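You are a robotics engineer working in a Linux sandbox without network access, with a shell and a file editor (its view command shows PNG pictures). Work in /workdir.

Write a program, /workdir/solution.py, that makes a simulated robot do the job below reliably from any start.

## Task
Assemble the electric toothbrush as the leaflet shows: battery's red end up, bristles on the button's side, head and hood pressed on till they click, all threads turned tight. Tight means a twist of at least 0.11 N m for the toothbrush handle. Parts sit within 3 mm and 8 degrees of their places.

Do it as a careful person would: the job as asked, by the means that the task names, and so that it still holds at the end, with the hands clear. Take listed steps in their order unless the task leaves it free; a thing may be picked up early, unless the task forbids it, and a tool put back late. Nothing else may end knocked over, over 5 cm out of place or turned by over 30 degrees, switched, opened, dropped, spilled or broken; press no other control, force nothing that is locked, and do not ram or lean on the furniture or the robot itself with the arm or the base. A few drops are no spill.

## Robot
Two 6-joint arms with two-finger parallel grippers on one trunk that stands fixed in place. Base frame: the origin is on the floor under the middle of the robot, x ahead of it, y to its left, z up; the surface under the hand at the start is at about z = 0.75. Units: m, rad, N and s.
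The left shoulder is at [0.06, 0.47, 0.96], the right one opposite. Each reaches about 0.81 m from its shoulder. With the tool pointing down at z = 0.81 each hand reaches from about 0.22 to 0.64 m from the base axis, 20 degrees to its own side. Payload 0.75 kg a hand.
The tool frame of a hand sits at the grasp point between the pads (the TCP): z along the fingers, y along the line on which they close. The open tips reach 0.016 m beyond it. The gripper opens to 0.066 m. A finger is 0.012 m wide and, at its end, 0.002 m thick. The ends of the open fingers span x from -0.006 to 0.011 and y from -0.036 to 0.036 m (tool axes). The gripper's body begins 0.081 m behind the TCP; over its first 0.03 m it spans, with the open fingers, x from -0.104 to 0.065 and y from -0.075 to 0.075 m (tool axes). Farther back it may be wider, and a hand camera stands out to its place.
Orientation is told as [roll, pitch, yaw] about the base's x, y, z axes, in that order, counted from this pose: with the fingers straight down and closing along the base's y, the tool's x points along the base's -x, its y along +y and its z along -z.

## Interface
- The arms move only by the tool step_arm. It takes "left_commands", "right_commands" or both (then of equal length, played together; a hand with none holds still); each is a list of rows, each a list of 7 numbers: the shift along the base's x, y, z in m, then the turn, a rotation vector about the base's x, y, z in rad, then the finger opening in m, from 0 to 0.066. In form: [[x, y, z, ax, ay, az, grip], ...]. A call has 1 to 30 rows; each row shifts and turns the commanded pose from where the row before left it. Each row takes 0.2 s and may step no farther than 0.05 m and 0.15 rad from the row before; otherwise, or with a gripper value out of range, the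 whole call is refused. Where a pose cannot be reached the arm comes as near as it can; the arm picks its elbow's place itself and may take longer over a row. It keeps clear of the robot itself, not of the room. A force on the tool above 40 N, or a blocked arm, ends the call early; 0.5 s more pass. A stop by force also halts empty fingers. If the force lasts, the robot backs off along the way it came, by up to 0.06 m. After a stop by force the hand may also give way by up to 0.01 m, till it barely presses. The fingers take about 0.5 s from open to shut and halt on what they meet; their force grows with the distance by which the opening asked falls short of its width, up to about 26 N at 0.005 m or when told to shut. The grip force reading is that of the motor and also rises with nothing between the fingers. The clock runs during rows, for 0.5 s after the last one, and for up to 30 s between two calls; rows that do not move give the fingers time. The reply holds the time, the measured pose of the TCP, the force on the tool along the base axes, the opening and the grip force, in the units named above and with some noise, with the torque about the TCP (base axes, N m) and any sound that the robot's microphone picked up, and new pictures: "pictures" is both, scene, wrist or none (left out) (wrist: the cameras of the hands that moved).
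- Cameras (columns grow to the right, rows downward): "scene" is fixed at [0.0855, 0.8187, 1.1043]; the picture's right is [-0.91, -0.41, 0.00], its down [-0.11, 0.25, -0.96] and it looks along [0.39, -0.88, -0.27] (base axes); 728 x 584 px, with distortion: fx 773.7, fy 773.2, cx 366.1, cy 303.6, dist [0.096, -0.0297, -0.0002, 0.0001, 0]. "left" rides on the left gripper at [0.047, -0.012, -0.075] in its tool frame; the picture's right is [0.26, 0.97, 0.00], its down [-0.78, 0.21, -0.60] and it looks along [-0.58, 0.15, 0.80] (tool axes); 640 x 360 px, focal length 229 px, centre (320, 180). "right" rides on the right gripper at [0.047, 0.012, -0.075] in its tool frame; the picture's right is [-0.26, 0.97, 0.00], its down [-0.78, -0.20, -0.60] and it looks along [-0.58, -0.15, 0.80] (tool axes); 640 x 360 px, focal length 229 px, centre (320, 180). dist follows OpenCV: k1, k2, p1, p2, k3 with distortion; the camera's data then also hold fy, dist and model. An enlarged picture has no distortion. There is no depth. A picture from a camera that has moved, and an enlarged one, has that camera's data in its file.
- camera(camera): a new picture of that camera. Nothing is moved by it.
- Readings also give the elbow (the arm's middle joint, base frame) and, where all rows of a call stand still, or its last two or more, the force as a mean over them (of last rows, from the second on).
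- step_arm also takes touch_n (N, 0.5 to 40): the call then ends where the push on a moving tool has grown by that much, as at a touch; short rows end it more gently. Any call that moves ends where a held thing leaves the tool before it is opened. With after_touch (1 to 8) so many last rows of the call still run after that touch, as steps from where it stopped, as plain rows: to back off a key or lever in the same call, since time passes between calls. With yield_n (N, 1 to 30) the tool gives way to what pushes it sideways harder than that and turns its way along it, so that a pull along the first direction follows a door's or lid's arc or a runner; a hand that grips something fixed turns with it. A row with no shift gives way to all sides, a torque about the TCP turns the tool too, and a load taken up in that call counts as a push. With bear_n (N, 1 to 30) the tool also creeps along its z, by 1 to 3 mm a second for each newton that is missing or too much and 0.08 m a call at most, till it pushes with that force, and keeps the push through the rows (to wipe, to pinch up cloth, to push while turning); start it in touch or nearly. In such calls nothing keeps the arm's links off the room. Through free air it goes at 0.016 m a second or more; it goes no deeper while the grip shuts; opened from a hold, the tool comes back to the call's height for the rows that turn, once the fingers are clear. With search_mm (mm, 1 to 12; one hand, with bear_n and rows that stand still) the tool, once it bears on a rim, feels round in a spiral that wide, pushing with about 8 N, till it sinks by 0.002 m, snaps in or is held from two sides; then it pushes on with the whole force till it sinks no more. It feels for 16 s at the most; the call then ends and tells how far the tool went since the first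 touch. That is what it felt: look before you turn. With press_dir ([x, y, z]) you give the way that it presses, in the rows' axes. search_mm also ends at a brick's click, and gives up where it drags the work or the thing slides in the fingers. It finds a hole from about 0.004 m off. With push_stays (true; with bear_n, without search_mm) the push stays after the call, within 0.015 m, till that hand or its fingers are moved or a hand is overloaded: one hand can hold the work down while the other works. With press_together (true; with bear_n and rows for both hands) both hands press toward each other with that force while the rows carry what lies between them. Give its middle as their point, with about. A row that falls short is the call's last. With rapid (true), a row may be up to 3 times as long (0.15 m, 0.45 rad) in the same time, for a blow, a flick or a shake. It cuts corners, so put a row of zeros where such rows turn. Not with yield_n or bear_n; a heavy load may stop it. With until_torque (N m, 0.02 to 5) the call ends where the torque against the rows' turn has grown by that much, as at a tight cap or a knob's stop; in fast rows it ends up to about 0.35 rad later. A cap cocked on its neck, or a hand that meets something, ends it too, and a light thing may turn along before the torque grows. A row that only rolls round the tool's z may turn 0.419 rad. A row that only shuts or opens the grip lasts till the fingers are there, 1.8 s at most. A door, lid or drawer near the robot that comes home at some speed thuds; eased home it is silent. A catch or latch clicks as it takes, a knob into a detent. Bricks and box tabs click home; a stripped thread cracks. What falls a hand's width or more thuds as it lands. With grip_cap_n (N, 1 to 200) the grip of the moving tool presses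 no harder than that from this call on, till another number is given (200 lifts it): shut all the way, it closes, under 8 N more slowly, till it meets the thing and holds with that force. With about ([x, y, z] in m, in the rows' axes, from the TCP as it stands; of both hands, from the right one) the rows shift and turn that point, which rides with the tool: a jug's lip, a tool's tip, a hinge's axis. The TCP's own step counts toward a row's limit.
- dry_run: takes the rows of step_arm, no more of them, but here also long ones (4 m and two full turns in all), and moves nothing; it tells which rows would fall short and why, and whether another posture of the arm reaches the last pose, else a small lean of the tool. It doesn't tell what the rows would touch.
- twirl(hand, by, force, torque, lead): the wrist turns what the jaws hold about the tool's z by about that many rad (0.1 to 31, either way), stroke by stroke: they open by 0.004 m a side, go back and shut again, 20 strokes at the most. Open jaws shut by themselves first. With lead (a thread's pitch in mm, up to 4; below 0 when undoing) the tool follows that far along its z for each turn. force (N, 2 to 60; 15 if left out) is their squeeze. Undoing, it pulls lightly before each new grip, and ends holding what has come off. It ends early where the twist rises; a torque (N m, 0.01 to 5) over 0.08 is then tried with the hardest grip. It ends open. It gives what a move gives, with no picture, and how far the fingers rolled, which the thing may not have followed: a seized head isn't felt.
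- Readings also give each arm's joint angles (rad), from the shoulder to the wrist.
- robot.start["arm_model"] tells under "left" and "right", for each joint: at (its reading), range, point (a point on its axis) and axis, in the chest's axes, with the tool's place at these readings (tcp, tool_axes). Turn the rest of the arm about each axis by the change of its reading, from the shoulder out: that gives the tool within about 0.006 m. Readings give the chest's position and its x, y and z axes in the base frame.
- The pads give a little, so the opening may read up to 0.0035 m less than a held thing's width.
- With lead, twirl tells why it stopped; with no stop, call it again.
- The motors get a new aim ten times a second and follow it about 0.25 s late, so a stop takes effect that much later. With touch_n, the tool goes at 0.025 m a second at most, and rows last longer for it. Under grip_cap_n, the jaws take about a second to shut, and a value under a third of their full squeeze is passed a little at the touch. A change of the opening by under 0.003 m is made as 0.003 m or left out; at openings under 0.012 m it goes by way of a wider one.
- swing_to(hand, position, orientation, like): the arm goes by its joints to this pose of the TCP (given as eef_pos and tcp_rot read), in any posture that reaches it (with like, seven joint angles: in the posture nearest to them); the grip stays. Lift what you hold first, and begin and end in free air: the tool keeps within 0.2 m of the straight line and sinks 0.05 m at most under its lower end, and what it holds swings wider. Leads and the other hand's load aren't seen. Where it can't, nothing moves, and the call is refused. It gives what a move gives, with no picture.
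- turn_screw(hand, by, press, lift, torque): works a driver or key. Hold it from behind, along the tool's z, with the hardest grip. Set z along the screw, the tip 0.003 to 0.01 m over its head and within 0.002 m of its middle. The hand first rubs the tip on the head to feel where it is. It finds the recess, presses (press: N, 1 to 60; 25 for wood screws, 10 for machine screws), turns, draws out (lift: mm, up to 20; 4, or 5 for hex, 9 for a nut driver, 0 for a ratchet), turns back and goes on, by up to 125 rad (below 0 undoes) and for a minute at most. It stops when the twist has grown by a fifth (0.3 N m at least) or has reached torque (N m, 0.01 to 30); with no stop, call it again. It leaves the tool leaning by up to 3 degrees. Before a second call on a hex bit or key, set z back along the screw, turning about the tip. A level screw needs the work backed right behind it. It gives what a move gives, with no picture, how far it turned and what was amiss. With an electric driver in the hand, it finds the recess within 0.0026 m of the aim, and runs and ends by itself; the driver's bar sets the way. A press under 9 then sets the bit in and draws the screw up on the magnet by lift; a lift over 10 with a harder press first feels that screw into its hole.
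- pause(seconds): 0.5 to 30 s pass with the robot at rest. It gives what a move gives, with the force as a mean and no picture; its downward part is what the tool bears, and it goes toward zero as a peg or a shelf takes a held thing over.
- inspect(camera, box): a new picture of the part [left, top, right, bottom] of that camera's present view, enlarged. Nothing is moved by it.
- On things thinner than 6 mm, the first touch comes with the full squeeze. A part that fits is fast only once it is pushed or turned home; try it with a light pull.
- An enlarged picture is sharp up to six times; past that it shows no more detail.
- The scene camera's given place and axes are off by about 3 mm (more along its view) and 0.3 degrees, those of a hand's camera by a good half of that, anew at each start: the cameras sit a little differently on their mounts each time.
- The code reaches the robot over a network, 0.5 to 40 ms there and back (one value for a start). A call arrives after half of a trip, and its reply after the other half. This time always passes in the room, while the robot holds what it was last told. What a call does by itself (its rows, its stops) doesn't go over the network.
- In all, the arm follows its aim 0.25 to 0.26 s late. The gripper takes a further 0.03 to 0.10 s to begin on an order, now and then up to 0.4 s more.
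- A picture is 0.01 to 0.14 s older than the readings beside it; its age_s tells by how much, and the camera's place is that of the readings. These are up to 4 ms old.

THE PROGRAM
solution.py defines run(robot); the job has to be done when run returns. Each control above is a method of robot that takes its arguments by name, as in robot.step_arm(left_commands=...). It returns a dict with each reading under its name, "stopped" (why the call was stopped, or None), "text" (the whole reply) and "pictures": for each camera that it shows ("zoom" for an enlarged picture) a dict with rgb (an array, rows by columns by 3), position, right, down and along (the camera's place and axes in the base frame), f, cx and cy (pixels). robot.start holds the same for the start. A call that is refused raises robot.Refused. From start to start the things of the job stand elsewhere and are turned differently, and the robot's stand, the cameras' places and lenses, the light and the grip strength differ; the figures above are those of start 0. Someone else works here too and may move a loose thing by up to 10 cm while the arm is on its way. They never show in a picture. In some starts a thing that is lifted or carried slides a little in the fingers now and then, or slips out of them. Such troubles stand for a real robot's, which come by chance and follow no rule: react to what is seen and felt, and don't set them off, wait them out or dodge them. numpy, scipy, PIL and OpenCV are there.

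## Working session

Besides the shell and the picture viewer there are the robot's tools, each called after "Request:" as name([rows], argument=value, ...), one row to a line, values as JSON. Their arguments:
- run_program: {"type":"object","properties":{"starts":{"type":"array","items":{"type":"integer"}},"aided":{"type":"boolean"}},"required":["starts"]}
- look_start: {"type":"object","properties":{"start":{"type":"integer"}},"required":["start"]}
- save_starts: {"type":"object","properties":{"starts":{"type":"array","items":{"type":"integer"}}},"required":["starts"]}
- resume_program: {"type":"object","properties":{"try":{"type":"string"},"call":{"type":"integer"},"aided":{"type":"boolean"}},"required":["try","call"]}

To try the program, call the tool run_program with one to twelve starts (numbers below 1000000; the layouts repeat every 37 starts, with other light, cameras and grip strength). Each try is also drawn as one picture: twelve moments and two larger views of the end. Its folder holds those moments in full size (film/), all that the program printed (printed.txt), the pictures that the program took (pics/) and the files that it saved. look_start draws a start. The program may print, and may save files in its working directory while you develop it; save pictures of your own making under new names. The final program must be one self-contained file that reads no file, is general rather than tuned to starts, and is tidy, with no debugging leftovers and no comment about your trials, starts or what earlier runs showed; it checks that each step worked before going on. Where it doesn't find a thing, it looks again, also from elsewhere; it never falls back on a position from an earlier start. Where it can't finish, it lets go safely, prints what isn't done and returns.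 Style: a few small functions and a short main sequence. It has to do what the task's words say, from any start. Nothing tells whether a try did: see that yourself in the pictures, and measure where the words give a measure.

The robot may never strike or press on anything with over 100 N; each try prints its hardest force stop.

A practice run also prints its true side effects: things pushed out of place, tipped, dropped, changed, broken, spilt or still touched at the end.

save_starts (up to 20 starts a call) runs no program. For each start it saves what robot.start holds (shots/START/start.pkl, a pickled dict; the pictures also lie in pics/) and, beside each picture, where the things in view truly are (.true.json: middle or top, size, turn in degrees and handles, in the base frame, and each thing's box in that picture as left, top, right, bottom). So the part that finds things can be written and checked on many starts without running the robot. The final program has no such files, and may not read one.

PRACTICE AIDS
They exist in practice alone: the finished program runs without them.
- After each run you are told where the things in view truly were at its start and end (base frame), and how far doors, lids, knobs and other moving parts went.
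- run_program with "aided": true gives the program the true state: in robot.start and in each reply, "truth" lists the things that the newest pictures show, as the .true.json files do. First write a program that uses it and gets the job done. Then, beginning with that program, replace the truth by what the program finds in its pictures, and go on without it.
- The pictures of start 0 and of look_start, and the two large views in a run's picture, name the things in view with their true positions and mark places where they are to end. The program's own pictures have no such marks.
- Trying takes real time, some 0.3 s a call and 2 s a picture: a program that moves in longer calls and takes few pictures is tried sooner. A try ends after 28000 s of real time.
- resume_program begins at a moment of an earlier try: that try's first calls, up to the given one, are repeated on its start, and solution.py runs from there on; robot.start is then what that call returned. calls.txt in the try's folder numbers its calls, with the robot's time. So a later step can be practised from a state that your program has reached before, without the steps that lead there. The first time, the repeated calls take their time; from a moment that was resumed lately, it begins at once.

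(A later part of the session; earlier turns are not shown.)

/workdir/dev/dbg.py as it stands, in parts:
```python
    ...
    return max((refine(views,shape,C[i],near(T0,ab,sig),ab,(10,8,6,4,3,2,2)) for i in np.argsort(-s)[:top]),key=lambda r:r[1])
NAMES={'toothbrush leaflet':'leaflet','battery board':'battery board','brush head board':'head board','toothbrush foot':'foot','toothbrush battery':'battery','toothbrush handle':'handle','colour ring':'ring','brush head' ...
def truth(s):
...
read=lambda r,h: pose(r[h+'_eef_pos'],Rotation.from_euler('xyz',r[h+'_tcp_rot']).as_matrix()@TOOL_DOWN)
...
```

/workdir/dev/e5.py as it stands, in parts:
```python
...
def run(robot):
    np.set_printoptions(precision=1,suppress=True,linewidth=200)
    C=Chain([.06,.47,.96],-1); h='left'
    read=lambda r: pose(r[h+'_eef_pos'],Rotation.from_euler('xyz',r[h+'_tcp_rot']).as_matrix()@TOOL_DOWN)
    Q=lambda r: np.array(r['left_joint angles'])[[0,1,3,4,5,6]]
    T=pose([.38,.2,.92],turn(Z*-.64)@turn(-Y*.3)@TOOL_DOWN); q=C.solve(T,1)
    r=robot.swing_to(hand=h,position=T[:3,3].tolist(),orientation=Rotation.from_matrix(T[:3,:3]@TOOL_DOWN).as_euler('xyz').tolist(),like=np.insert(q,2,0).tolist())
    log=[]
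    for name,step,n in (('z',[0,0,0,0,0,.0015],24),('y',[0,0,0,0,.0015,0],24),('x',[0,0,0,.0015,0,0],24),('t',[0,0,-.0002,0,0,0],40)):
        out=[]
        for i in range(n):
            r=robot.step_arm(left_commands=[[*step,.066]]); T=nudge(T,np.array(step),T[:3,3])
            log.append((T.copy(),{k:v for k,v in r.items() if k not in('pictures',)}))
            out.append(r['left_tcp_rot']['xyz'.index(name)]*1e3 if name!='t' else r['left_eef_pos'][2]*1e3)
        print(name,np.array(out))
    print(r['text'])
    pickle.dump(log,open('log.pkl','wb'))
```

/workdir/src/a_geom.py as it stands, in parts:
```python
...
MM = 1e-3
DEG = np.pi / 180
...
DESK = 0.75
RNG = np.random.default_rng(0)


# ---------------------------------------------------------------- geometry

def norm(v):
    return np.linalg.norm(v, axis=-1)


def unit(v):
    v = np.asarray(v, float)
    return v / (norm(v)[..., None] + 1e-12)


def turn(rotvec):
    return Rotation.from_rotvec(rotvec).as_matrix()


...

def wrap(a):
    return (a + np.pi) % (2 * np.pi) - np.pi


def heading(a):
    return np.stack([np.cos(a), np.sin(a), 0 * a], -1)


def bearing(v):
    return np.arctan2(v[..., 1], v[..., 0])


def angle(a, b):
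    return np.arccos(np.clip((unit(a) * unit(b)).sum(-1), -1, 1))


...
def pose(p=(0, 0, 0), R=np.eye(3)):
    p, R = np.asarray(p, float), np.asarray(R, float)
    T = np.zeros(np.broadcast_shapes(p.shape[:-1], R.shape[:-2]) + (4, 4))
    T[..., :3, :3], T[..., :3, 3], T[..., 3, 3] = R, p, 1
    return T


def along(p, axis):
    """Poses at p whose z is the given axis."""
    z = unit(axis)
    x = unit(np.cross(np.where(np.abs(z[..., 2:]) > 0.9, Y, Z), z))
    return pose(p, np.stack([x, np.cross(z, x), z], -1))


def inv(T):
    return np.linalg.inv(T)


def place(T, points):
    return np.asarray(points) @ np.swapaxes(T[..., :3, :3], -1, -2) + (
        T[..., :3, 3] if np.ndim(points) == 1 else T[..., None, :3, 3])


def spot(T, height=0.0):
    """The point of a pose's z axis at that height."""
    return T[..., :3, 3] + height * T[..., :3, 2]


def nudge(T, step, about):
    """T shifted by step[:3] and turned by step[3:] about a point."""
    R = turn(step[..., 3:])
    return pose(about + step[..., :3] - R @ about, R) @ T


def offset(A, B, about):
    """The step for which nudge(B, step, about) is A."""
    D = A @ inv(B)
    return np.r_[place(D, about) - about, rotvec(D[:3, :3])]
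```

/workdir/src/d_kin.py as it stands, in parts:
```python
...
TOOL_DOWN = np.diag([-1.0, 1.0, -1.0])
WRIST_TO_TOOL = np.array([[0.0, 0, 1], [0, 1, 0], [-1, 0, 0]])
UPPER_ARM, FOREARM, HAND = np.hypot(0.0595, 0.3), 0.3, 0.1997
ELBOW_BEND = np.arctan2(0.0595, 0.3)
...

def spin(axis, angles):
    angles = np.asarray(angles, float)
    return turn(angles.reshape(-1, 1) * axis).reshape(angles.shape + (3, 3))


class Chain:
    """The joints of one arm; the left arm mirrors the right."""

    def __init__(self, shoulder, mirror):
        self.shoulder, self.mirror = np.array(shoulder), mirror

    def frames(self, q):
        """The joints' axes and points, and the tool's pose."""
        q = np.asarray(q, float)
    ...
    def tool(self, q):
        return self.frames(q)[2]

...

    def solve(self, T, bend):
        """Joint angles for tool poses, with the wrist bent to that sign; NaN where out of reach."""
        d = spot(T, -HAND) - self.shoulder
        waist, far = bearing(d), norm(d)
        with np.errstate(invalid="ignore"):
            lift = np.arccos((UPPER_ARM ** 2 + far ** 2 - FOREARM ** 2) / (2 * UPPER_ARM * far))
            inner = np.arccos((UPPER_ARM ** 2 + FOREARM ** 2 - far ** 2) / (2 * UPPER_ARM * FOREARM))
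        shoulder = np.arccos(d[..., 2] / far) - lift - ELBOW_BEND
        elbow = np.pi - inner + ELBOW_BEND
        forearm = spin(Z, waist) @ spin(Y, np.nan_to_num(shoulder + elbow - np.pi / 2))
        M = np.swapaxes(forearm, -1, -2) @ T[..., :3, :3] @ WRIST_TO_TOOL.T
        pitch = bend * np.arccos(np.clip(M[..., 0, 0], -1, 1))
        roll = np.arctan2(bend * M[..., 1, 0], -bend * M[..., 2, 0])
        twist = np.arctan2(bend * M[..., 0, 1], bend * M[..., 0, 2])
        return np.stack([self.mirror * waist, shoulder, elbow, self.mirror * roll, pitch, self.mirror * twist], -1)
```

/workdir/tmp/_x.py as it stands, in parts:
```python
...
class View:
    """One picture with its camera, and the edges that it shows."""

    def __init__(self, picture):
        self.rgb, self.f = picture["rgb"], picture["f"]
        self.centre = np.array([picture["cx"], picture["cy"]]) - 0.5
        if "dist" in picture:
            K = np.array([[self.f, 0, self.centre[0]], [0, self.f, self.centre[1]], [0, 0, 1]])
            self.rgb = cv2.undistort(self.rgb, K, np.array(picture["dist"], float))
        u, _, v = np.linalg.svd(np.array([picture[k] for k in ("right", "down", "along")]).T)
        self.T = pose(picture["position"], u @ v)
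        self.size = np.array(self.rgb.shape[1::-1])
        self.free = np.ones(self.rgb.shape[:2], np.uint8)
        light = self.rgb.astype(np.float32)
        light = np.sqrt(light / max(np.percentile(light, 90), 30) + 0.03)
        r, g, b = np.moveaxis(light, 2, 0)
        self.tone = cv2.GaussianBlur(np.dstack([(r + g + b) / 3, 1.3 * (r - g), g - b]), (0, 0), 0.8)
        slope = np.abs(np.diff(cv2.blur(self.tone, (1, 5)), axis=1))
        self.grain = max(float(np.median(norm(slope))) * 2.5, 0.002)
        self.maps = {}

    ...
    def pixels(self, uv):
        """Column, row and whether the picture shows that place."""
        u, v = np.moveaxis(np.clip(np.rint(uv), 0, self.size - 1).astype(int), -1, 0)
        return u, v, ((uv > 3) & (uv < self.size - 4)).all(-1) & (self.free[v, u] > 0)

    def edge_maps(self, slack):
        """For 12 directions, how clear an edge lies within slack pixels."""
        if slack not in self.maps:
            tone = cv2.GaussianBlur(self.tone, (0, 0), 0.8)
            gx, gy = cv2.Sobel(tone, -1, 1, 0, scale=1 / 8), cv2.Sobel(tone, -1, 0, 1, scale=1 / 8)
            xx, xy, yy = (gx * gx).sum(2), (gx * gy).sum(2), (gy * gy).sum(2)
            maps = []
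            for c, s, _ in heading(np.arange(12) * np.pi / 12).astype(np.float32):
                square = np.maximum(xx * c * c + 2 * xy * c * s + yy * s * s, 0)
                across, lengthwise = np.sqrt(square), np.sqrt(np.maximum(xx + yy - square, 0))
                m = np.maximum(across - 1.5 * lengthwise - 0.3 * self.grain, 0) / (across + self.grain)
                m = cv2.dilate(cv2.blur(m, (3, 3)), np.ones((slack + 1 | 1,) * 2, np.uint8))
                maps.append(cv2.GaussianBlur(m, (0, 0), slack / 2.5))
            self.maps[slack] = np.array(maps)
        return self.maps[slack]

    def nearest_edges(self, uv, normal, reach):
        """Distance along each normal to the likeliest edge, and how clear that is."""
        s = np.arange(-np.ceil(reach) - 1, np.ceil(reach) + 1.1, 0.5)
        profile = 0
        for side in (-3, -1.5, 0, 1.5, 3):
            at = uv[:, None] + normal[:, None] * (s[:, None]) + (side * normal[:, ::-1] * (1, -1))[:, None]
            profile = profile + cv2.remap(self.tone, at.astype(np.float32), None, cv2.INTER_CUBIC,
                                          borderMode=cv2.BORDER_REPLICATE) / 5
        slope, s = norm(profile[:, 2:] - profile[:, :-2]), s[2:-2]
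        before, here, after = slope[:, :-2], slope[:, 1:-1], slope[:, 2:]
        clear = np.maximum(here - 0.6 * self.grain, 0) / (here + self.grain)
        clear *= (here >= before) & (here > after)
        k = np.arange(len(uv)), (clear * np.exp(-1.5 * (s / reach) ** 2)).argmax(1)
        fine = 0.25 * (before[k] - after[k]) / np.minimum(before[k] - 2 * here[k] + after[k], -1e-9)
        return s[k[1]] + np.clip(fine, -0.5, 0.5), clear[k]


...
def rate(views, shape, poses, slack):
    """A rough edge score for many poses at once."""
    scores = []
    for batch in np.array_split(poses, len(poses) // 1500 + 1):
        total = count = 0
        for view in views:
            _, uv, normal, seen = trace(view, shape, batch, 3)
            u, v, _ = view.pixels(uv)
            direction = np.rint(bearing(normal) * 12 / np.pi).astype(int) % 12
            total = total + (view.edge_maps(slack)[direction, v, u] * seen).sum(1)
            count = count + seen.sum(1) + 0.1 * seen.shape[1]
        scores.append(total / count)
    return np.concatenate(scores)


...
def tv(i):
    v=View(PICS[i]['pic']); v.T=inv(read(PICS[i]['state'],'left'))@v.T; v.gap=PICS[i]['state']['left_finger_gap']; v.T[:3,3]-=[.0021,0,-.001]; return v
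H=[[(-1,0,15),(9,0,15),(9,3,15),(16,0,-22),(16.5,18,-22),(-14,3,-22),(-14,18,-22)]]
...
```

View /workdir/tmp/a.png

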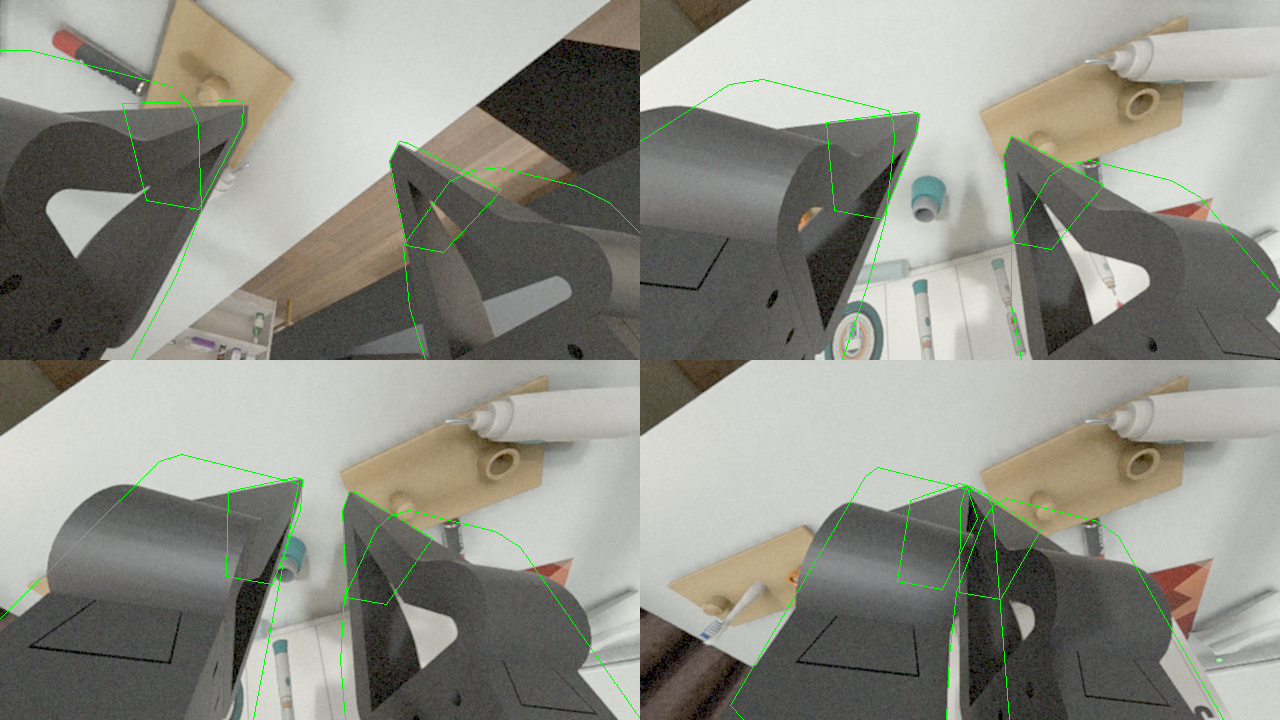

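```bash
cd /workdir; mkdir -p old; cp -r src old/src1; cp dev/dbg.py old/dbg1.py
python3 - <<'E'
s=open('src/a_geom.py').read()
s=s.replace('''def along(p, axis):''','''def moved(T, shift):
    return pose(shift) @ T


def lift(height):
    return pose(Z * height * MM)


def spin(axis, angles):
    angles = np.asarray(angles, float)
    return turn(angles.reshape(-1, 1) * axis).reshape(angles.shape + (3, 3))


def spun(T, angles):
    """T turned round its own z."""
    return T @ pose(R=spin(Z, angles))


def along(p, axis):''')
s=s.replace("def wrap(a):","def across(v, axis):\n    return v - (v * axis).sum(-1, keepdims=True) * axis\n\n\ndef wrap(a):")
s=s.replace("RNG = np.random.default_rng(0)\n",'RNG = np.random.default_rng(0)\n\n\nclass Mishap(Exception):\n    """Something went otherwise than planned."""\n')
open('src/a_geom.py','w').write(s)
s=open('src/d_kin.py').read()
a=s.index('def spin('); b=s.index('class Chain')
open('src/d_kin.py','w').write(s[:a]+s[b:])
E
cat > src/b_shapes.py <<'E'

# ----------------------------------------------- shapes (given in millimetres)
# Each gives its outline as seen from an eye, tells what it hides, and lists its
# solids: pose, half sizes, and the radius by which they are rounded about z.

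class Lathe:
    """A turned solid round z, with its profile and visible rims as (height, radius)."""

    def __init__(self, profile, rims, gap):
        self.profile, self.rims, self.gap = np.array(profile) * MM, np.array(rims) * MM, gap * MM
        self.walls = [(*a, *b) for a, b in zip(self.profile, self.profile[1:]) if b[0] - a[0] > 2.5 * MM]
        self.solids = [(pose(Z * (z0 + z1) / 2), Z * (z1 - z0 + MM) / 2, max(r0, r1))
                       for z0, r0, z1, r1 in self.walls]
        self.height, self.radius = self.profile.max(0)

    def outline(self, eye, coarse):
        rho, phi = norm(eye[:, :2]), bearing(eye)
        parts = []
        for z0, r0, z1, r1 in self.walls:
            k = (r0 + (r1 - r0) / (z1 - z0) * (eye[:, 2] - z0)) / (rho + 1e-9)
            t = midpoints((z1 - z0) / (self.gap * coarse) + 1)[:, None]
            for side in (1, -1):
                out = heading(phi + side * np.arccos(np.clip(k, -1, 1)))[:, None]
                run = out * (r1 - r0) + Z * (z1 - z0)
                parts.append((out * r0 + Z * z0 + t * run, unit(run) + 0 * t,
                              np.repeat(np.abs(k)[:, None] < 1, len(t), 1)))
        for z, r in self.rims:
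            out = heading(phi[:, None] + 2 * np.pi * midpoints(max(8, 2 * np.pi * r / (self.gap * coarse))))
            parts.append((out * r + Z * z, np.cross(Z, out), np.ones(out.shape[:2], bool)))
        return joined(parts)

    def hides(self, points, eye):
        d = eye[:, None] - points
        hidden = np.zeros(points.shape[:2], bool)
        for z, r in self.profile:
            t = (z - points[..., 2]) / (d[..., 2] + 1e-12)
            miss = np.hypot(points[..., 0] + t * d[..., 0], points[..., 1] + t * d[..., 1])
            hidden |= (t > 1e-5) & (t < 1) & (miss < r - 0.1 * MM)
        t = -(points[..., :2] * d[..., :2]).sum(-1) / ((d[..., :2] ** 2).sum(-1) + 1e-12)
        nearest = points + np.clip(t, 0, 1)[..., None] * d
        wall = np.interp(nearest[..., 2], *self.profile.T, left=0, right=0)
        return hidden | (t > 1e-4) & (norm(nearest[..., :2]) < 0.97 * wall)


class Lines:
    """Straight edges (from, to, the side from which they are seen) on an optional box."""

    def __init__(self, edges, gap, box=None):
        self.edges = [(np.array(a) * MM, np.array(b) * MM, np.array(n, float)) for a, b, n in edges]
        self.gap = gap * MM
        self.solids = [(pose(np.array(box[0]) * MM, spin(X, box[2])), np.array(box[1]) * MM, 0)] if box else []

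    def outline(self, eye, coarse):
        parts = []
        for a, b, side in self.edges:
            points = a + midpoints(norm(b - a) / (self.gap * coarse) + 1)[:, None] * (b - a) + 0 * eye[:, None]
            parts.append((points, 0 * points + unit(b - a), (eye[:, None] - points) @ side >= 0))
        return joined(parts)

    def hides(self, points, eye):
        return np.zeros(points.shape[:2], bool)


class Group:
    """Several shapes, each with its pose."""

    def __init__(self, members, height=0, radius=0):
        self.members, self.height, self.radius = members, height * MM, radius * MM
        self.solids = [(T @ P, half, r) for shape, T in members for P, half, r in shape.solids]

    def outline(self, eye, coarse):
        parts = []
        for shape, T in self.members:
            points, tangents, seen = shape.outline(place(inv(T), eye), coarse)
            parts.append((place(T, points), tangents @ T[:3, :3].T, seen))
        return joined(parts)

    def hides(self, points, eye):
        return np.any([shape.hides(place(inv(T), points), place(inv(T), eye)) for shape, T in self.members], 0)


def midpoints(count):
    return (np.arange(int(count)) + 0.5) / int(count)


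def joined(parts):
    return [np.concatenate(a, 1) for a in zip(*parts)]


def board(a, b, pegs):
    corners = [(a, b), (-a, b), (-a, -b), (a, -b)]
    edges = []
    for p, q in zip(corners, corners[1:] + corners[:1]):
        out = unit([p[0] + q[0], p[1] + q[1], 0])
        edges += [((*p, 7), (*q, 7), -out), ((*p, 0.5), (*q, 0.5), out)]
    plank = Lines(edges, 2.5, ((0, 0, 4), (a, b, 4), 0))
    return Group([(plank, pose())] + [(Lathe(profile, profile + rims, 2.5), pose(X * x * MM))
                                      for x, profile, rims in pegs], 8, a)


def leaflet():
    def on_face(x, up, behind=0):
        return np.array([x, -94.3, 2.7]) + spin(X, -30 * DEG) @ (0, behind, up)

    rows = [((-w, up), (w, up)) for w, up in ((210, 0), (200, 7), (200, 139), (200, 270.5), (210, 301.5))]
    columns = [((x, 7), (x, 270.5)) for x in (-200.5, -100.5, 0, 100.5, 200.5)]
    sides = [((x, 0), (x, 301.5)) for x in (-210, 210)]
    edges = [(on_face(*a), on_face(*b), (0, -0.87, 0.5)) for a, b in rows + columns + sides]
    return Group([(Lines(edges, 8, (on_face(0, 150, 50), (211, 50, 153), -30 * DEG)), pose())], 265, 210)


def brush_head():
    stem = Lathe([(0, 6.65), (9.5, 6.35), (30.5, 3.3), (43, 2.6)], [(0, 6.65)], 0.8)
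    plate = Lines([((x, 2, 48), (x, 2, 60), (0, 0, 0)) for x in (-6, 6)], 0.8, ((0, -2, 53), (6, 6.5, 11), 0))
    return Group([(stem, pose()), (plate, pose())], 64, 6.65)


SHAPES = {
    "leaflet": leaflet(),
    "battery board": board(70, 40, [(35, [(8, 7.2), (31, 7.2), (34, 4.2)], []),
                                    (-35, [(8, 10.1), (19.5, 10.1)], [(19.5, 7.6)])]),
    "head board": board(95, 40, [(60, [(8, 9.6), (20, 9.6), (24, 5.6)], []), (-60, [(8, 7), (16, 7)], [])]),
    "foot": Lathe([(0.7, 17.45), (24, 13.85), (24, 10.45), (35.1, 10.45), (36, 9.6)],
                  [(0.7, 17.45), (24, 13.85), (24, 10.45), (36, 9.6), (36, 8.3)], 1.2),
    "battery": Lathe([(0.5, 7.1), (48, 7.1), (48.5, 6.5), (48.5, 2.75), (50, 2.75)],
                     [(0.5, 7.1), (37, 7.1), (48, 7.1), (50, 2.75)], 1),
    "handle": Lathe([(0, 13.85), (25, 13.9), (50, 13.55), (75, 12.05), (75, 9.85), (82, 9.85), (83, 8.9),
                     (83, 5), (89, 5), (90, 4), (90, 1.55), (107.5, 1.55)],
                    [(0, 13.85), (75, 12.05), (75, 9.85), (82, 9.85), (83, 5), (89, 5)], 1.4),
    "ring": Lathe([(0, 8.25), (7.8, 8.25)], [(0, 8.25), (7.8, 8.25), (7.8, 6.1)], 0.7),
    "head": brush_head(),
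    "hood": Lathe([(0, 12), (82.4, 12), (84, 10.5)], [(0, 12), (82.4, 12), (84, 10.5)], 1.4),
}
OPEN_FINGERS = Lines([((a[0], side * a[1], a[2]), (b[0], side * b[1], b[2]), (0, 0, 0))
                      for side in (1, -1) for a, b in (((8.84, 32.44, 14.58), (-0.6, 32.44, 14.5)),
                                                       ((-0.6, 32.44, 14.5), (-14.85, 36.32, -25.5)),
                                                       ((8.84, 34.86, 14.58), (12.61, 42.28, -3.42)))], 0.7)
E
cat > src/c_vision.py <<'E'

# ------------------------------------------------------------------- vision

class Guess:
    """A pose that is known to within a spread: three shifts (mm), three turns (degrees) about a point."""

    def __init__(self, T, about, spread, shape=None, axes=np.eye(3)):
        self.shape = shape
        self.expect(T, about, spread, axes)

    def expect(self, T, about, spread, axes=np.eye(3)):
        self.T = self.expected = T
        self.about = np.array(about)
        self.root = np.kron(np.eye(2), axes) * spread * np.repeat([MM, DEG], 3)

    def draw(self, count):
        return nudge(self.T, RNG.normal(size=(count, 6)) @ self.root.T * np.linspace(0, 1.6, count)[:, None] ** 0.3,
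                     self.about)


class View(Guess):
    """One picture with its camera, and the edges that it shows."""

    def __init__(self, picture):
        self.rgb, self.f = picture["rgb"], picture["f"]
        self.centre = np.array([picture["cx"], picture["cy"]]) - 0.5
        if "dist" in picture:
            K = np.array([[self.f, 0, self.centre[0]], [0, self.f, self.centre[1]], [0, 0, 1]])
            self.rgb = cv2.undistort(self.rgb, K, np.array(picture["dist"], float))
        u, _, v = np.linalg.svd(np.array([picture[k] for k in ("right", "down", "along")]).T)
        super().__init__(pose(picture["position"], u @ v), picture["position"], (3, 3, 3, 0.3, 0.3, 0.3))
        self.size = np.array(self.rgb.shape[1::-1])
        self.free = np.ones(self.rgb.shape[:2], np.uint8)
        light = self.rgb.astype(np.float32)
        light = np.sqrt(light / max(np.percentile(light, 90), 30) + 0.03)
        r, g, b = np.moveaxis(light, 2, 0)
        self.tone = cv2.GaussianBlur(np.dstack([(r + g + b) / 3, 1.3 * (r - g), g - b]), (0, 0), 0.8)
        slope = np.abs(np.diff(cv2.blur(self.tone, (1, 5)), axis=1))
        self.grain = max(float(np.median(norm(slope))) * 2.5, 0.002)
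        self.maps = {}

    def depth(self, points):
        return (points - self.T[:3, 3]) @ self.T[:3, 2]

    def project(self, points):
        q = (points - self.T[:3, 3]) @ self.T[:3, :3]
        return self.f * q[..., :2] / np.maximum(q[..., 2:], 1e-3) + self.centre

    def ray(self, uv):
        q = (np.asarray(uv, float) - self.centre) / self.f
        return np.concatenate([q, np.ones(q.shape[:-1] + (1,))], -1) @ self.T[:3, :3].T

    def pixels(self, uv):
        """Column, row and whether the picture shows that place."""
        u, v = np.moveaxis(np.clip(np.rint(uv), 0, self.size - 1).astype(int), -1, 0)
        return u, v, (np.minimum(u, v) > 3) & (u < self.size[0] - 4) & (v < self.size[1] - 4) & (self.free[v, u] > 0)

    def cover(self, points):
        """Disregard what the hull of these points covers."""
        if self.depth(points).min() > 3 * MM:
            hull = cv2.convexHull(self.project(points).astype(np.int32))
            cv2.fillConvexPoly(self.free, hull, 0)
            cv2.polylines(self.free, [hull], True, 0, 7)

    def edge_maps(self, slack):
        """For 12 directions, how clear an edge lies within slack pixels."""
        if slack not in self.maps:
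            tone = cv2.GaussianBlur(self.tone, (0, 0), 0.8)
            gx, gy = cv2.Sobel(tone, -1, 1, 0, scale=1 / 8), cv2.Sobel(tone, -1, 0, 1, scale=1 / 8)
            xx, xy, yy = (gx * gx).sum(2), (gx * gy).sum(2), (gy * gy).sum(2)
            maps = []
            for c, s, _ in heading(np.arange(12) * np.pi / 12).astype(np.float32):
                square = np.maximum(xx * c * c + 2 * xy * c * s + yy * s * s, 0)
                crosswise, lengthwise = np.sqrt(square), np.sqrt(np.maximum(xx + yy - square, 0))
                m = np.maximum(crosswise - 1.5 * lengthwise - 0.3 * self.grain, 0) / (crosswise + self.grain)
                m = cv2.dilate(cv2.blur(m * self.free, (3, 3)), np.ones((slack + 1 | 1,) * 2, np.uint8))
                maps.append(cv2.GaussianBlur(m, (0, 0), slack / 2.5))
            self.maps[slack] = np.array(maps, np.float16)
        return self.maps[slack]

    def nearest_edges(self, uv, normal, reach):
        """Distance along each normal to the likeliest edge, and how clear that is."""
        s = np.arange(-np.ceil(reach) - 1, np.ceil(reach) + 1.1, 0.5)
        profile = 0
        for side in (-3, -1.5, 0, 1.5, 3):
            at = uv[:, None] + normal[:, None] * s[:, None] + (side * normal[:, ::-1] * (1, -1))[:, None]
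            profile = profile + cv2.remap(self.tone, at.astype(np.float32), None, cv2.INTER_CUBIC,
                                          borderMode=cv2.BORDER_REPLICATE) / 5
        slope, s = norm(profile[:, 2:] - profile[:, :-2]), s[2:-2]
        before, here, after = slope[:, :-2], slope[:, 1:-1], slope[:, 2:]
        clear = np.maximum(here - 0.6 * self.grain, 0) / (here + self.grain)
        clear *= (here >= before) & (here > after)
        k = np.arange(len(uv)), (clear * np.exp(-1.5 * (s / reach) ** 2)).argmax(1)
        fine = 0.25 * (before[k] - after[k]) / np.minimum(before[k] - 2 * here[k] + after[k], -1e-9)
        return s[k[1]] + np.clip(fine, -0.5, 0.5), clear[k]


def trace(view, shape, poses, coarse=1, alike=False):
    """The outline at each pose: points, pixels, their normals, and which of them the view shows."""
    eye = place(inv(poses[:1] if alike else poses), view.T[:3, 3])
    points, tangents, seen = shape.outline(eye, coarse)
    if len(eye) == 1:
        seen = seen & ~shape.hides(points, eye)
    points, tangents = place(poses, points), tangents @ np.swapaxes(poses[:, :3, :3], 1, 2)
    uv = view.project(points)
    normal = unit(view.project(points + 1e-4 * tangents) - uv)[..., ::-1] * (1, -1)
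    return points, uv, normal, seen & view.pixels(uv)[2]


def rate(views, shape, poses, slack, alike=False):
    """A rough edge score for many poses at once."""
    scores = []
    for batch in np.array_split(poses, len(poses) // 1000 + 1):
        total = count = 0
        for view in views:
            _, uv, normal, seen = trace(view, shape, batch, 4, alike)
            u, v, _ = view.pixels(uv)
            direction = np.rint(bearing(normal) * 12 / np.pi).astype(int) % 12
            total = total + (view.edge_maps(slack)[direction, v, u] * seen).sum(1, float)
            count = count + seen.sum(1)
        scores.append(total / (count + 0.15 * seen.shape[1]))
    return np.concatenate(scores)


def edge_terms(view, body, others, reach):
    """Normal equations for a step that lays the body's outline on the edges, and its support."""
    points, uv, normal, seen = (a[0] for a in trace(view, body.shape, body.T[None]))
    for other in others:
        seen &= ~other.shape.hides(place(inv(other.T), points[None]), place(inv(other.T), view.T[None, :3, 3]))[0]
    if seen.sum() < 5:
        return np.zeros((6, 6)), np.zeros(6), (0, 0, len(seen))
    points, uv, normal = points[seen], uv[seen], normal[seen]
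    miss, clear = view.nearest_edges(uv, normal, reach)
    weight = clear * np.clip(1 - (miss / reach) ** 2, 0, 1) ** 2
    push = np.c_[normal * view.f, -((uv - view.centre) * normal).sum(1)] @ view.T[:3, :3].T
    push /= view.depth(points)[:, None]
    J = np.c_[push, np.cross(points - body.about, push)]
    A = J.T * weight / reach ** 2
    return A @ J, A @ miss, (weight.sum(), seen.sum(), len(seen))


def adjust(views, bodies, reaches=(4, 3, 2.5, 2, 2), cameras=True):
    """Fit the bodies, and the cameras with them, to the edges. Gives each body's support from 0 to 1."""
    guesses = list(bodies) + list(views) * cameras
    for reach in reaches:
        H, g = np.zeros((len(guesses), 6, len(guesses), 6)), np.zeros((len(guesses), 6))
        tally = np.zeros((len(bodies), len(views), 3))
        for i, guess in enumerate(guesses):
            H[i, :, i] = inv(guess.root @ guess.root.T)
            g[i] = H[i, :, i] @ offset(guess.expected, guess.T, guess.about)
        for i, body in enumerate(bodies):
            others = [b for b in bodies if b is not body and norm(b.about - body.about) < 0.15]
            for k, view in enumerate(views):
                A, b, tally[i, k] = edge_terms(view, body, others, reach)
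                lever = np.eye(6)
                lever[:3, 3:] = np.cross(np.eye(3), body.about - view.about).T
                links = [(i, np.eye(6)), (len(bodies) + k, -lever)][:1 + cameras]
                for m, P in links:
                    g[m] += P.T @ b
                    for n, Q in links:
                        H[m, :, n] += P.T @ A @ Q
        steps = np.linalg.solve(H.reshape(g.size, g.size), g.ravel()).reshape(-1, 6)
        for i, guess in enumerate(guesses):
            guess.T, guess.certainty = nudge(guess.T, steps[i], guess.about), H[i, :, i]
    return tally[..., 0].sum(1) / (tally[..., 1].sum(1) + 0.15 * tally[..., 2].max(1))


def hunt(views, body, count=1500, tries=4, slack=6):
    """Fit one body from the best of many poses within its spread. Gives its support."""
    poses = body.draw(count)
    results = []
    for body.T in poses[np.argsort(-rate(views, body.shape, poses, slack, alike=True))[:tries]]:
        support, = adjust(views, [body], (1.5 * slack, slack, 4, 3, 2.5, 2, 2), cameras=False)
        results.append((support, body.T))
    support, body.T = max(results, key=lambda result: result[0])
    return support


def register(view, shape, T, count=1500):
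    """Move the camera so that it sees the shape at T. Gives the support."""
    body = Guess(T, view.about, 1, shape)
    body.root = view.root
    support = hunt([view], body, count)
    view.T = T @ inv(body.T) @ view.T
    return support
E
cat > src/e_arm.py <<'E'


# --------------------------------------------------------------------- arms

WIDE = 66 * MM
PLAY = np.array([2, 13, 8, 4, 5, 3]) * 1e-3
STIFFNESS = np.array([150, 300, 250, 60, 130, 20])
BIAS_SPREAD = np.r_[[0.003] * 3, [0.006] * 3, [0.025] * 6, [0.03, 0.03, 0.05, 0.1, 0.1, 0.01], [0.0007] * 3, [0.004] * 3]

# Balls (x, y, z, radius) in the tool's frame; a finger's y counts from its pad.
FINGER_BALLS = np.array([(0.5, 1, 14, 1.7), (7.5, 1, 14, 1.7), (-1, 2.5, 8, 2.8), (8, 2.5, 8, 2.8), (-3, 5, 0, 4.5),
                         (9, 5, 0, 4.5), (-4, 8, -10, 7), (9, 8, -10, 7), (-6, 12, -22, 10), (11, 12, -22, 10),
                         (-8, 16, -36, 14), (14, 16, -36, 14), (-10, 17, -58, 16), (11, 17, -58, 16)]) * MM
HAND_BALLS = np.array([(x, y, -91, 24) for x in (-13, 13) for y in (-60, -30, 0, 30, 60)]
                      + [(50, -8, -76, 23), (50, 8, -76, 23), (42, 0, -105, 28), (-55, 0, -110, 35), (-87, 0, -110, 38),
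                         (0, 0, -125, 42), (0, 0, -165, 48), (0, 0, -205, 52)]) * MM
FINGER_HULLS = [np.array(hull) * MM for hull in (
    [(-1, 0, 15), (9, 0, 15), (9, 3, 15), (16, 1, -22), (16.5, 18, -22), (-14, 3, -22), (-14, 18, -22)],
    [(x, y, z) for y in (4, 24) for x, z in ((15, -22), (21, -27), (25, -33), (25.5, -39), (23, -46),
                                             (-14, -22), (-22, -40), (-22, -68), (22, -68))])]


class Arm(Chain):
    """An arm whose soft joints, and whose readings' errors, are allowed for."""

    def __init__(self, robot, side, mirror):
        super().__init__([0.06, -0.47 * mirror, 0.96], mirror)
        self.robot, self.side, self.grip = robot, side, WIDE
        self.note(robot.start)
        self.aim, self.sag, self.drift = self.reading, np.array([0, -16, -7, 0, 0, 0]) * 1e-3, np.zeros(6)
        self.mount = self.told_mount = inv(self.reading) @ View(robot.start["pictures"][side]).T
        self.bias, self.doubt, self.sightings, self.tweak = 0 * BIAS_SPREAD, np.diag(BIAS_SPREAD ** 2), [], pose()
        self.load = self.hold = None

    def note(self, reply):
        position, angles, joints, self.gap = (reply[f"{self.side}_{key}"]
                                              for key in ("eef_pos", "tcp_rot", "joint angles", "finger_gap"))
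        self.reply, self.q = reply, np.delete(joints, 2)
        self.reading = pose(position, Rotation.from_euler("xyz", angles).as_matrix() @ TOOL_DOWN)

    # What the readings mean

    def model(self, q, bias=None):
        """Where the tool truly is at these joint readings."""
        bias = self.bias if bias is None else bias
        axes, points, T = self.frames(q)
        lever = np.cross(axes, spot(T, -0.1)[..., None, :] - points)[..., 2]
        T = self.tool(q + bias[6:12] + bias[12:18] * lever)
        return nudge(T, bias[:6], self.shoulder) @ pose(bias[18:21], turn(bias[21:]))

    def error(self, q):
        return inv(self.tool(q)) @ self.model(q) @ self.tweak

    @property
    def T(self):
        return self.reading @ self.error(self.q)

    def reach(self, T, bend=None):
        """The joint readings at which the tool truly is at T; NaN where out of reach."""
        bend = bend or np.sign(self.q[4])
        q = self.solve(T, bend, stretch=True)
        for _ in range(3):
            told = T @ inv(self.error(q))
            q = self.solve(told, bend, stretch=True)
        return self.solve(told, bend)

    def sensitivity(self, q):
        """How the camera's pose follows from each term of the bias."""
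        C = self.model(q) @ self.mount
        return np.stack([offset(self.model(q, self.bias + d) @ self.mount, C, C[:3, 3]) * 1e5
                         for d in np.eye(len(self.bias)) * 1e-5], 1)

    def calibrate(self):
        """Fit the bias to all views whose true pose was found."""
        scatter = np.diag(np.repeat([0.6 * MM, 0.12 * DEG], 3) ** 2)
        self.tweak = pose()
        for _ in range(3):
            H, g = np.diag(BIAS_SPREAD ** -2.0), -self.bias / BIAS_SPREAD ** 2
            for view in self.sightings:
                C = view.reading @ self.error(view.q) @ self.mount
                J = self.sensitivity(view.q)
                weighted = J.T @ inv(inv(view.certainty) + scatter)
                H, g = H + weighted @ J, g + weighted @ offset(view.T, C, C[:3, 3])
            self.doubt = inv(H)
            self.bias = self.bias + self.doubt @ g

    def place_camera(self, view):
        """Give a view of this hand's camera its likely true pose."""
        view.q, view.reading = self.q, view.T @ inv(self.told_mount)
        view.T = view.expected = view.reading @ self.error(self.q) @ self.mount
        view.about = view.T[:3, 3]
        J = self.sensitivity(self.q)
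        view.root = np.linalg.cholesky(J @ self.doubt @ J.T + np.diag(np.repeat([MM, 0.25 * DEG], 3) ** 2))

    def trust(self, view):
        """Take the pose found for this view as true, for moves near it."""
        self.tweak = self.tweak @ inv(view.reading @ self.error(view.q)) @ view.T @ inv(self.mount)

    def balls(self, q, gap):
        """Centres and radii of balls that enclose the arm."""
        finger = FINGER_BALLS + (0, gap / 2, 0, 0)
        local = np.vstack([finger, finger * (1, -1, 1, 1), HAND_BALLS])
        joints = self.frames(q)[1]
        forearm = joints[..., 2:3, :] + np.linspace(0, 0.85, 5)[:, None] * (joints[..., 3:4, :] - joints[..., 2:3, :])
        centres = np.concatenate([place(self.model(q) @ self.tweak, local[:, :3]), forearm], -2)
        return centres, np.r_[local[:, 3], [0.06] * 5]

    def finger_hulls(self, T):
        return [place(T, (hull + Y * self.gap / 2) * (1, side, 1)) for hull in FINGER_HULLS for side in (1, -1)]

    # Moving

    def act(self, control, **arguments):
        try:
            self.note(getattr(self.robot, control)(**arguments))
        except self.robot.Refused as refusal:
            raise Mishap(f"the {self.side} arm refused a move: {refusal}")
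        if self.reply["stopped"] or any("out of reach" in key for key in self.reply):
            self.aim = self.reading
            raise Mishap(f"the {self.side} arm stopped: {self.reply['stopped'] or 'out of reach'}")

    def lead(self, q, before):
        """The aim that brings the joints to q: past it by their sag, and by their play in the way they go."""
        self.drift = np.where(np.abs(q - before) > 1e-3, np.sign(q - before), self.drift)
        return q + self.sag + PLAY * self.drift

    def learn_sag(self, aim, before):
        went = np.abs(self.q - before) > 3 * PLAY
        self.sag = np.where(went, np.clip(aim - self.q - PLAY * self.drift, -0.05, 0.05), self.sag)

    def swing(self, q):
        before, aim = self.q, self.lead(q, self.q)
        self.aim = self.tool(aim)
        self.act("swing_to", hand=self.side, position=self.aim[:3, 3].tolist(), like=np.insert(aim, 2, 0).tolist(),
                 orientation=Rotation.from_matrix(self.aim[:3, :3] @ TOOL_DOWN).as_euler("xyz").tolist())
        self.learn_sag(aim, before)

    def follow(self, aims, **options):
        for first in range(0, len(aims), 30):
            rows = []
            for aim in aims[first:first + 30]:
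                rows.append([*offset(aim, self.aim, self.aim[:3, 3]).tolist(), self.grip])
                self.aim = aim
            self.act("step_arm", **{self.side + "_commands": rows}, **options)

    def glide(self, *goals, pace=8 * MM):
        """Go in straight lines through these true poses."""
        T, q, aims = self.T, self.q, []
        for goal in goals:
            step = offset(goal, T, T[:3, 3])
            count = int(max(norm(step[:3]) / pace, norm(step[3:]) / 0.08)) + 1
            for following in self.reach(nudge(T, np.linspace(0, step, count + 1)[1:], T[:3, 3])):
                if not np.abs(following - q).max() < 0.5:
                    raise Mishap(f"the {self.side} arm cannot go straight there")
                aims.append(self.lead(following, q))
                q = following
            T = goal
        self.follow(self.tool(aims))

    def shift(self, *steps, pace=8 * MM):
        """Shift the aim without turning it, which the arm follows the most finely."""
        T, aims = self.T, [self.aim]
        told = self.tool(self.reach(moved(T, np.vstack([0 * Z, np.eye(3) * MM]))))[:, :3, 3]
        for step in np.array(steps) @ (told[1:] - told[0]) / MM:
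            if not np.isfinite(step).all():
                raise Mishap(f"the {self.side} arm is stretched out")
            count = int(norm(step) / pace) + 1
            aims += list(moved(aims[-1], np.linspace(0, step, count + 1)[1:]))
        self.follow(aims[1:])

    def miss(self, T, point):
        return place(T, point) - place(self.T, point)

    def settle(self, T, point, way, tolerance):
        """Bring a point of the tool to its place in T, always arriving along the way, so that friction acts alike."""
        run = 22 * MM * way
        if norm(offset(T, self.T, T[:3, 3])[3:]) > 0.8 * DEG or norm(self.miss(T, point)) > 4 * MM:
            self.glide(moved(T, -run), T)
        for _ in range(4):
            miss = self.miss(T, point)
            if norm(across(miss, way)) < tolerance and abs(miss @ way) < 1.5 * MM:
                break
            self.shift(miss - run, run, pace=12 * MM)

    def fingers(self, opening, **options):
        self.grip = float(np.clip(opening, 0, WIDE))
        self.follow([self.aim], **options)
E
python3 - <<'E'
s=open('/workdir/src/d_kin.py').read()
a=s.index('    def solve(')
s=s[:a]+'''    def solve(self, T, bend, stretch=False):
        """Joint angles for tool poses, with the wrist bent to that sign; NaN where out of reach, unless stretched."""
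        d = spot(T, -HAND) - self.shoulder
        waist, far = bearing(d), np.clip(norm(d), 0.1, UPPER_ARM + FOREARM - MM)
        rise = np.arccos((UPPER_ARM ** 2 + far ** 2 - FOREARM ** 2) / (2 * UPPER_ARM * far))
        inner = np.arccos((UPPER_ARM ** 2 + FOREARM ** 2 - far ** 2) / (2 * UPPER_ARM * FOREARM))
        shoulder, elbow = angle(d, Z) - rise - ELBOW_BEND, np.pi - inner + ELBOW_BEND
        forearm = spin(Z, waist) @ spin(Y, shoulder + elbow - np.pi / 2)
        M = np.swapaxes(forearm, -1, -2) @ T[..., :3, :3] @ WRIST_TO_TOOL.T
        pitch = bend * np.arccos(np.clip(M[..., 0, 0], -1, 1))
        roll = np.arctan2(bend * M[..., 1, 0], -bend * M[..., 2, 0])
        twist = np.arctan2(bend * M[..., 0, 1], bend * M[..., 0, 2])
        q = np.stack([self.mirror * waist, shoulder, elbow, self.mirror * roll, pitch, self.mirror * twist], -1)
        return np.where((stretch | (far == norm(d)))[..., None], q, np.nan)
'''
open('/workdir/src/d_kin.py','w').write(s)
E
```

```text
(no output)
```

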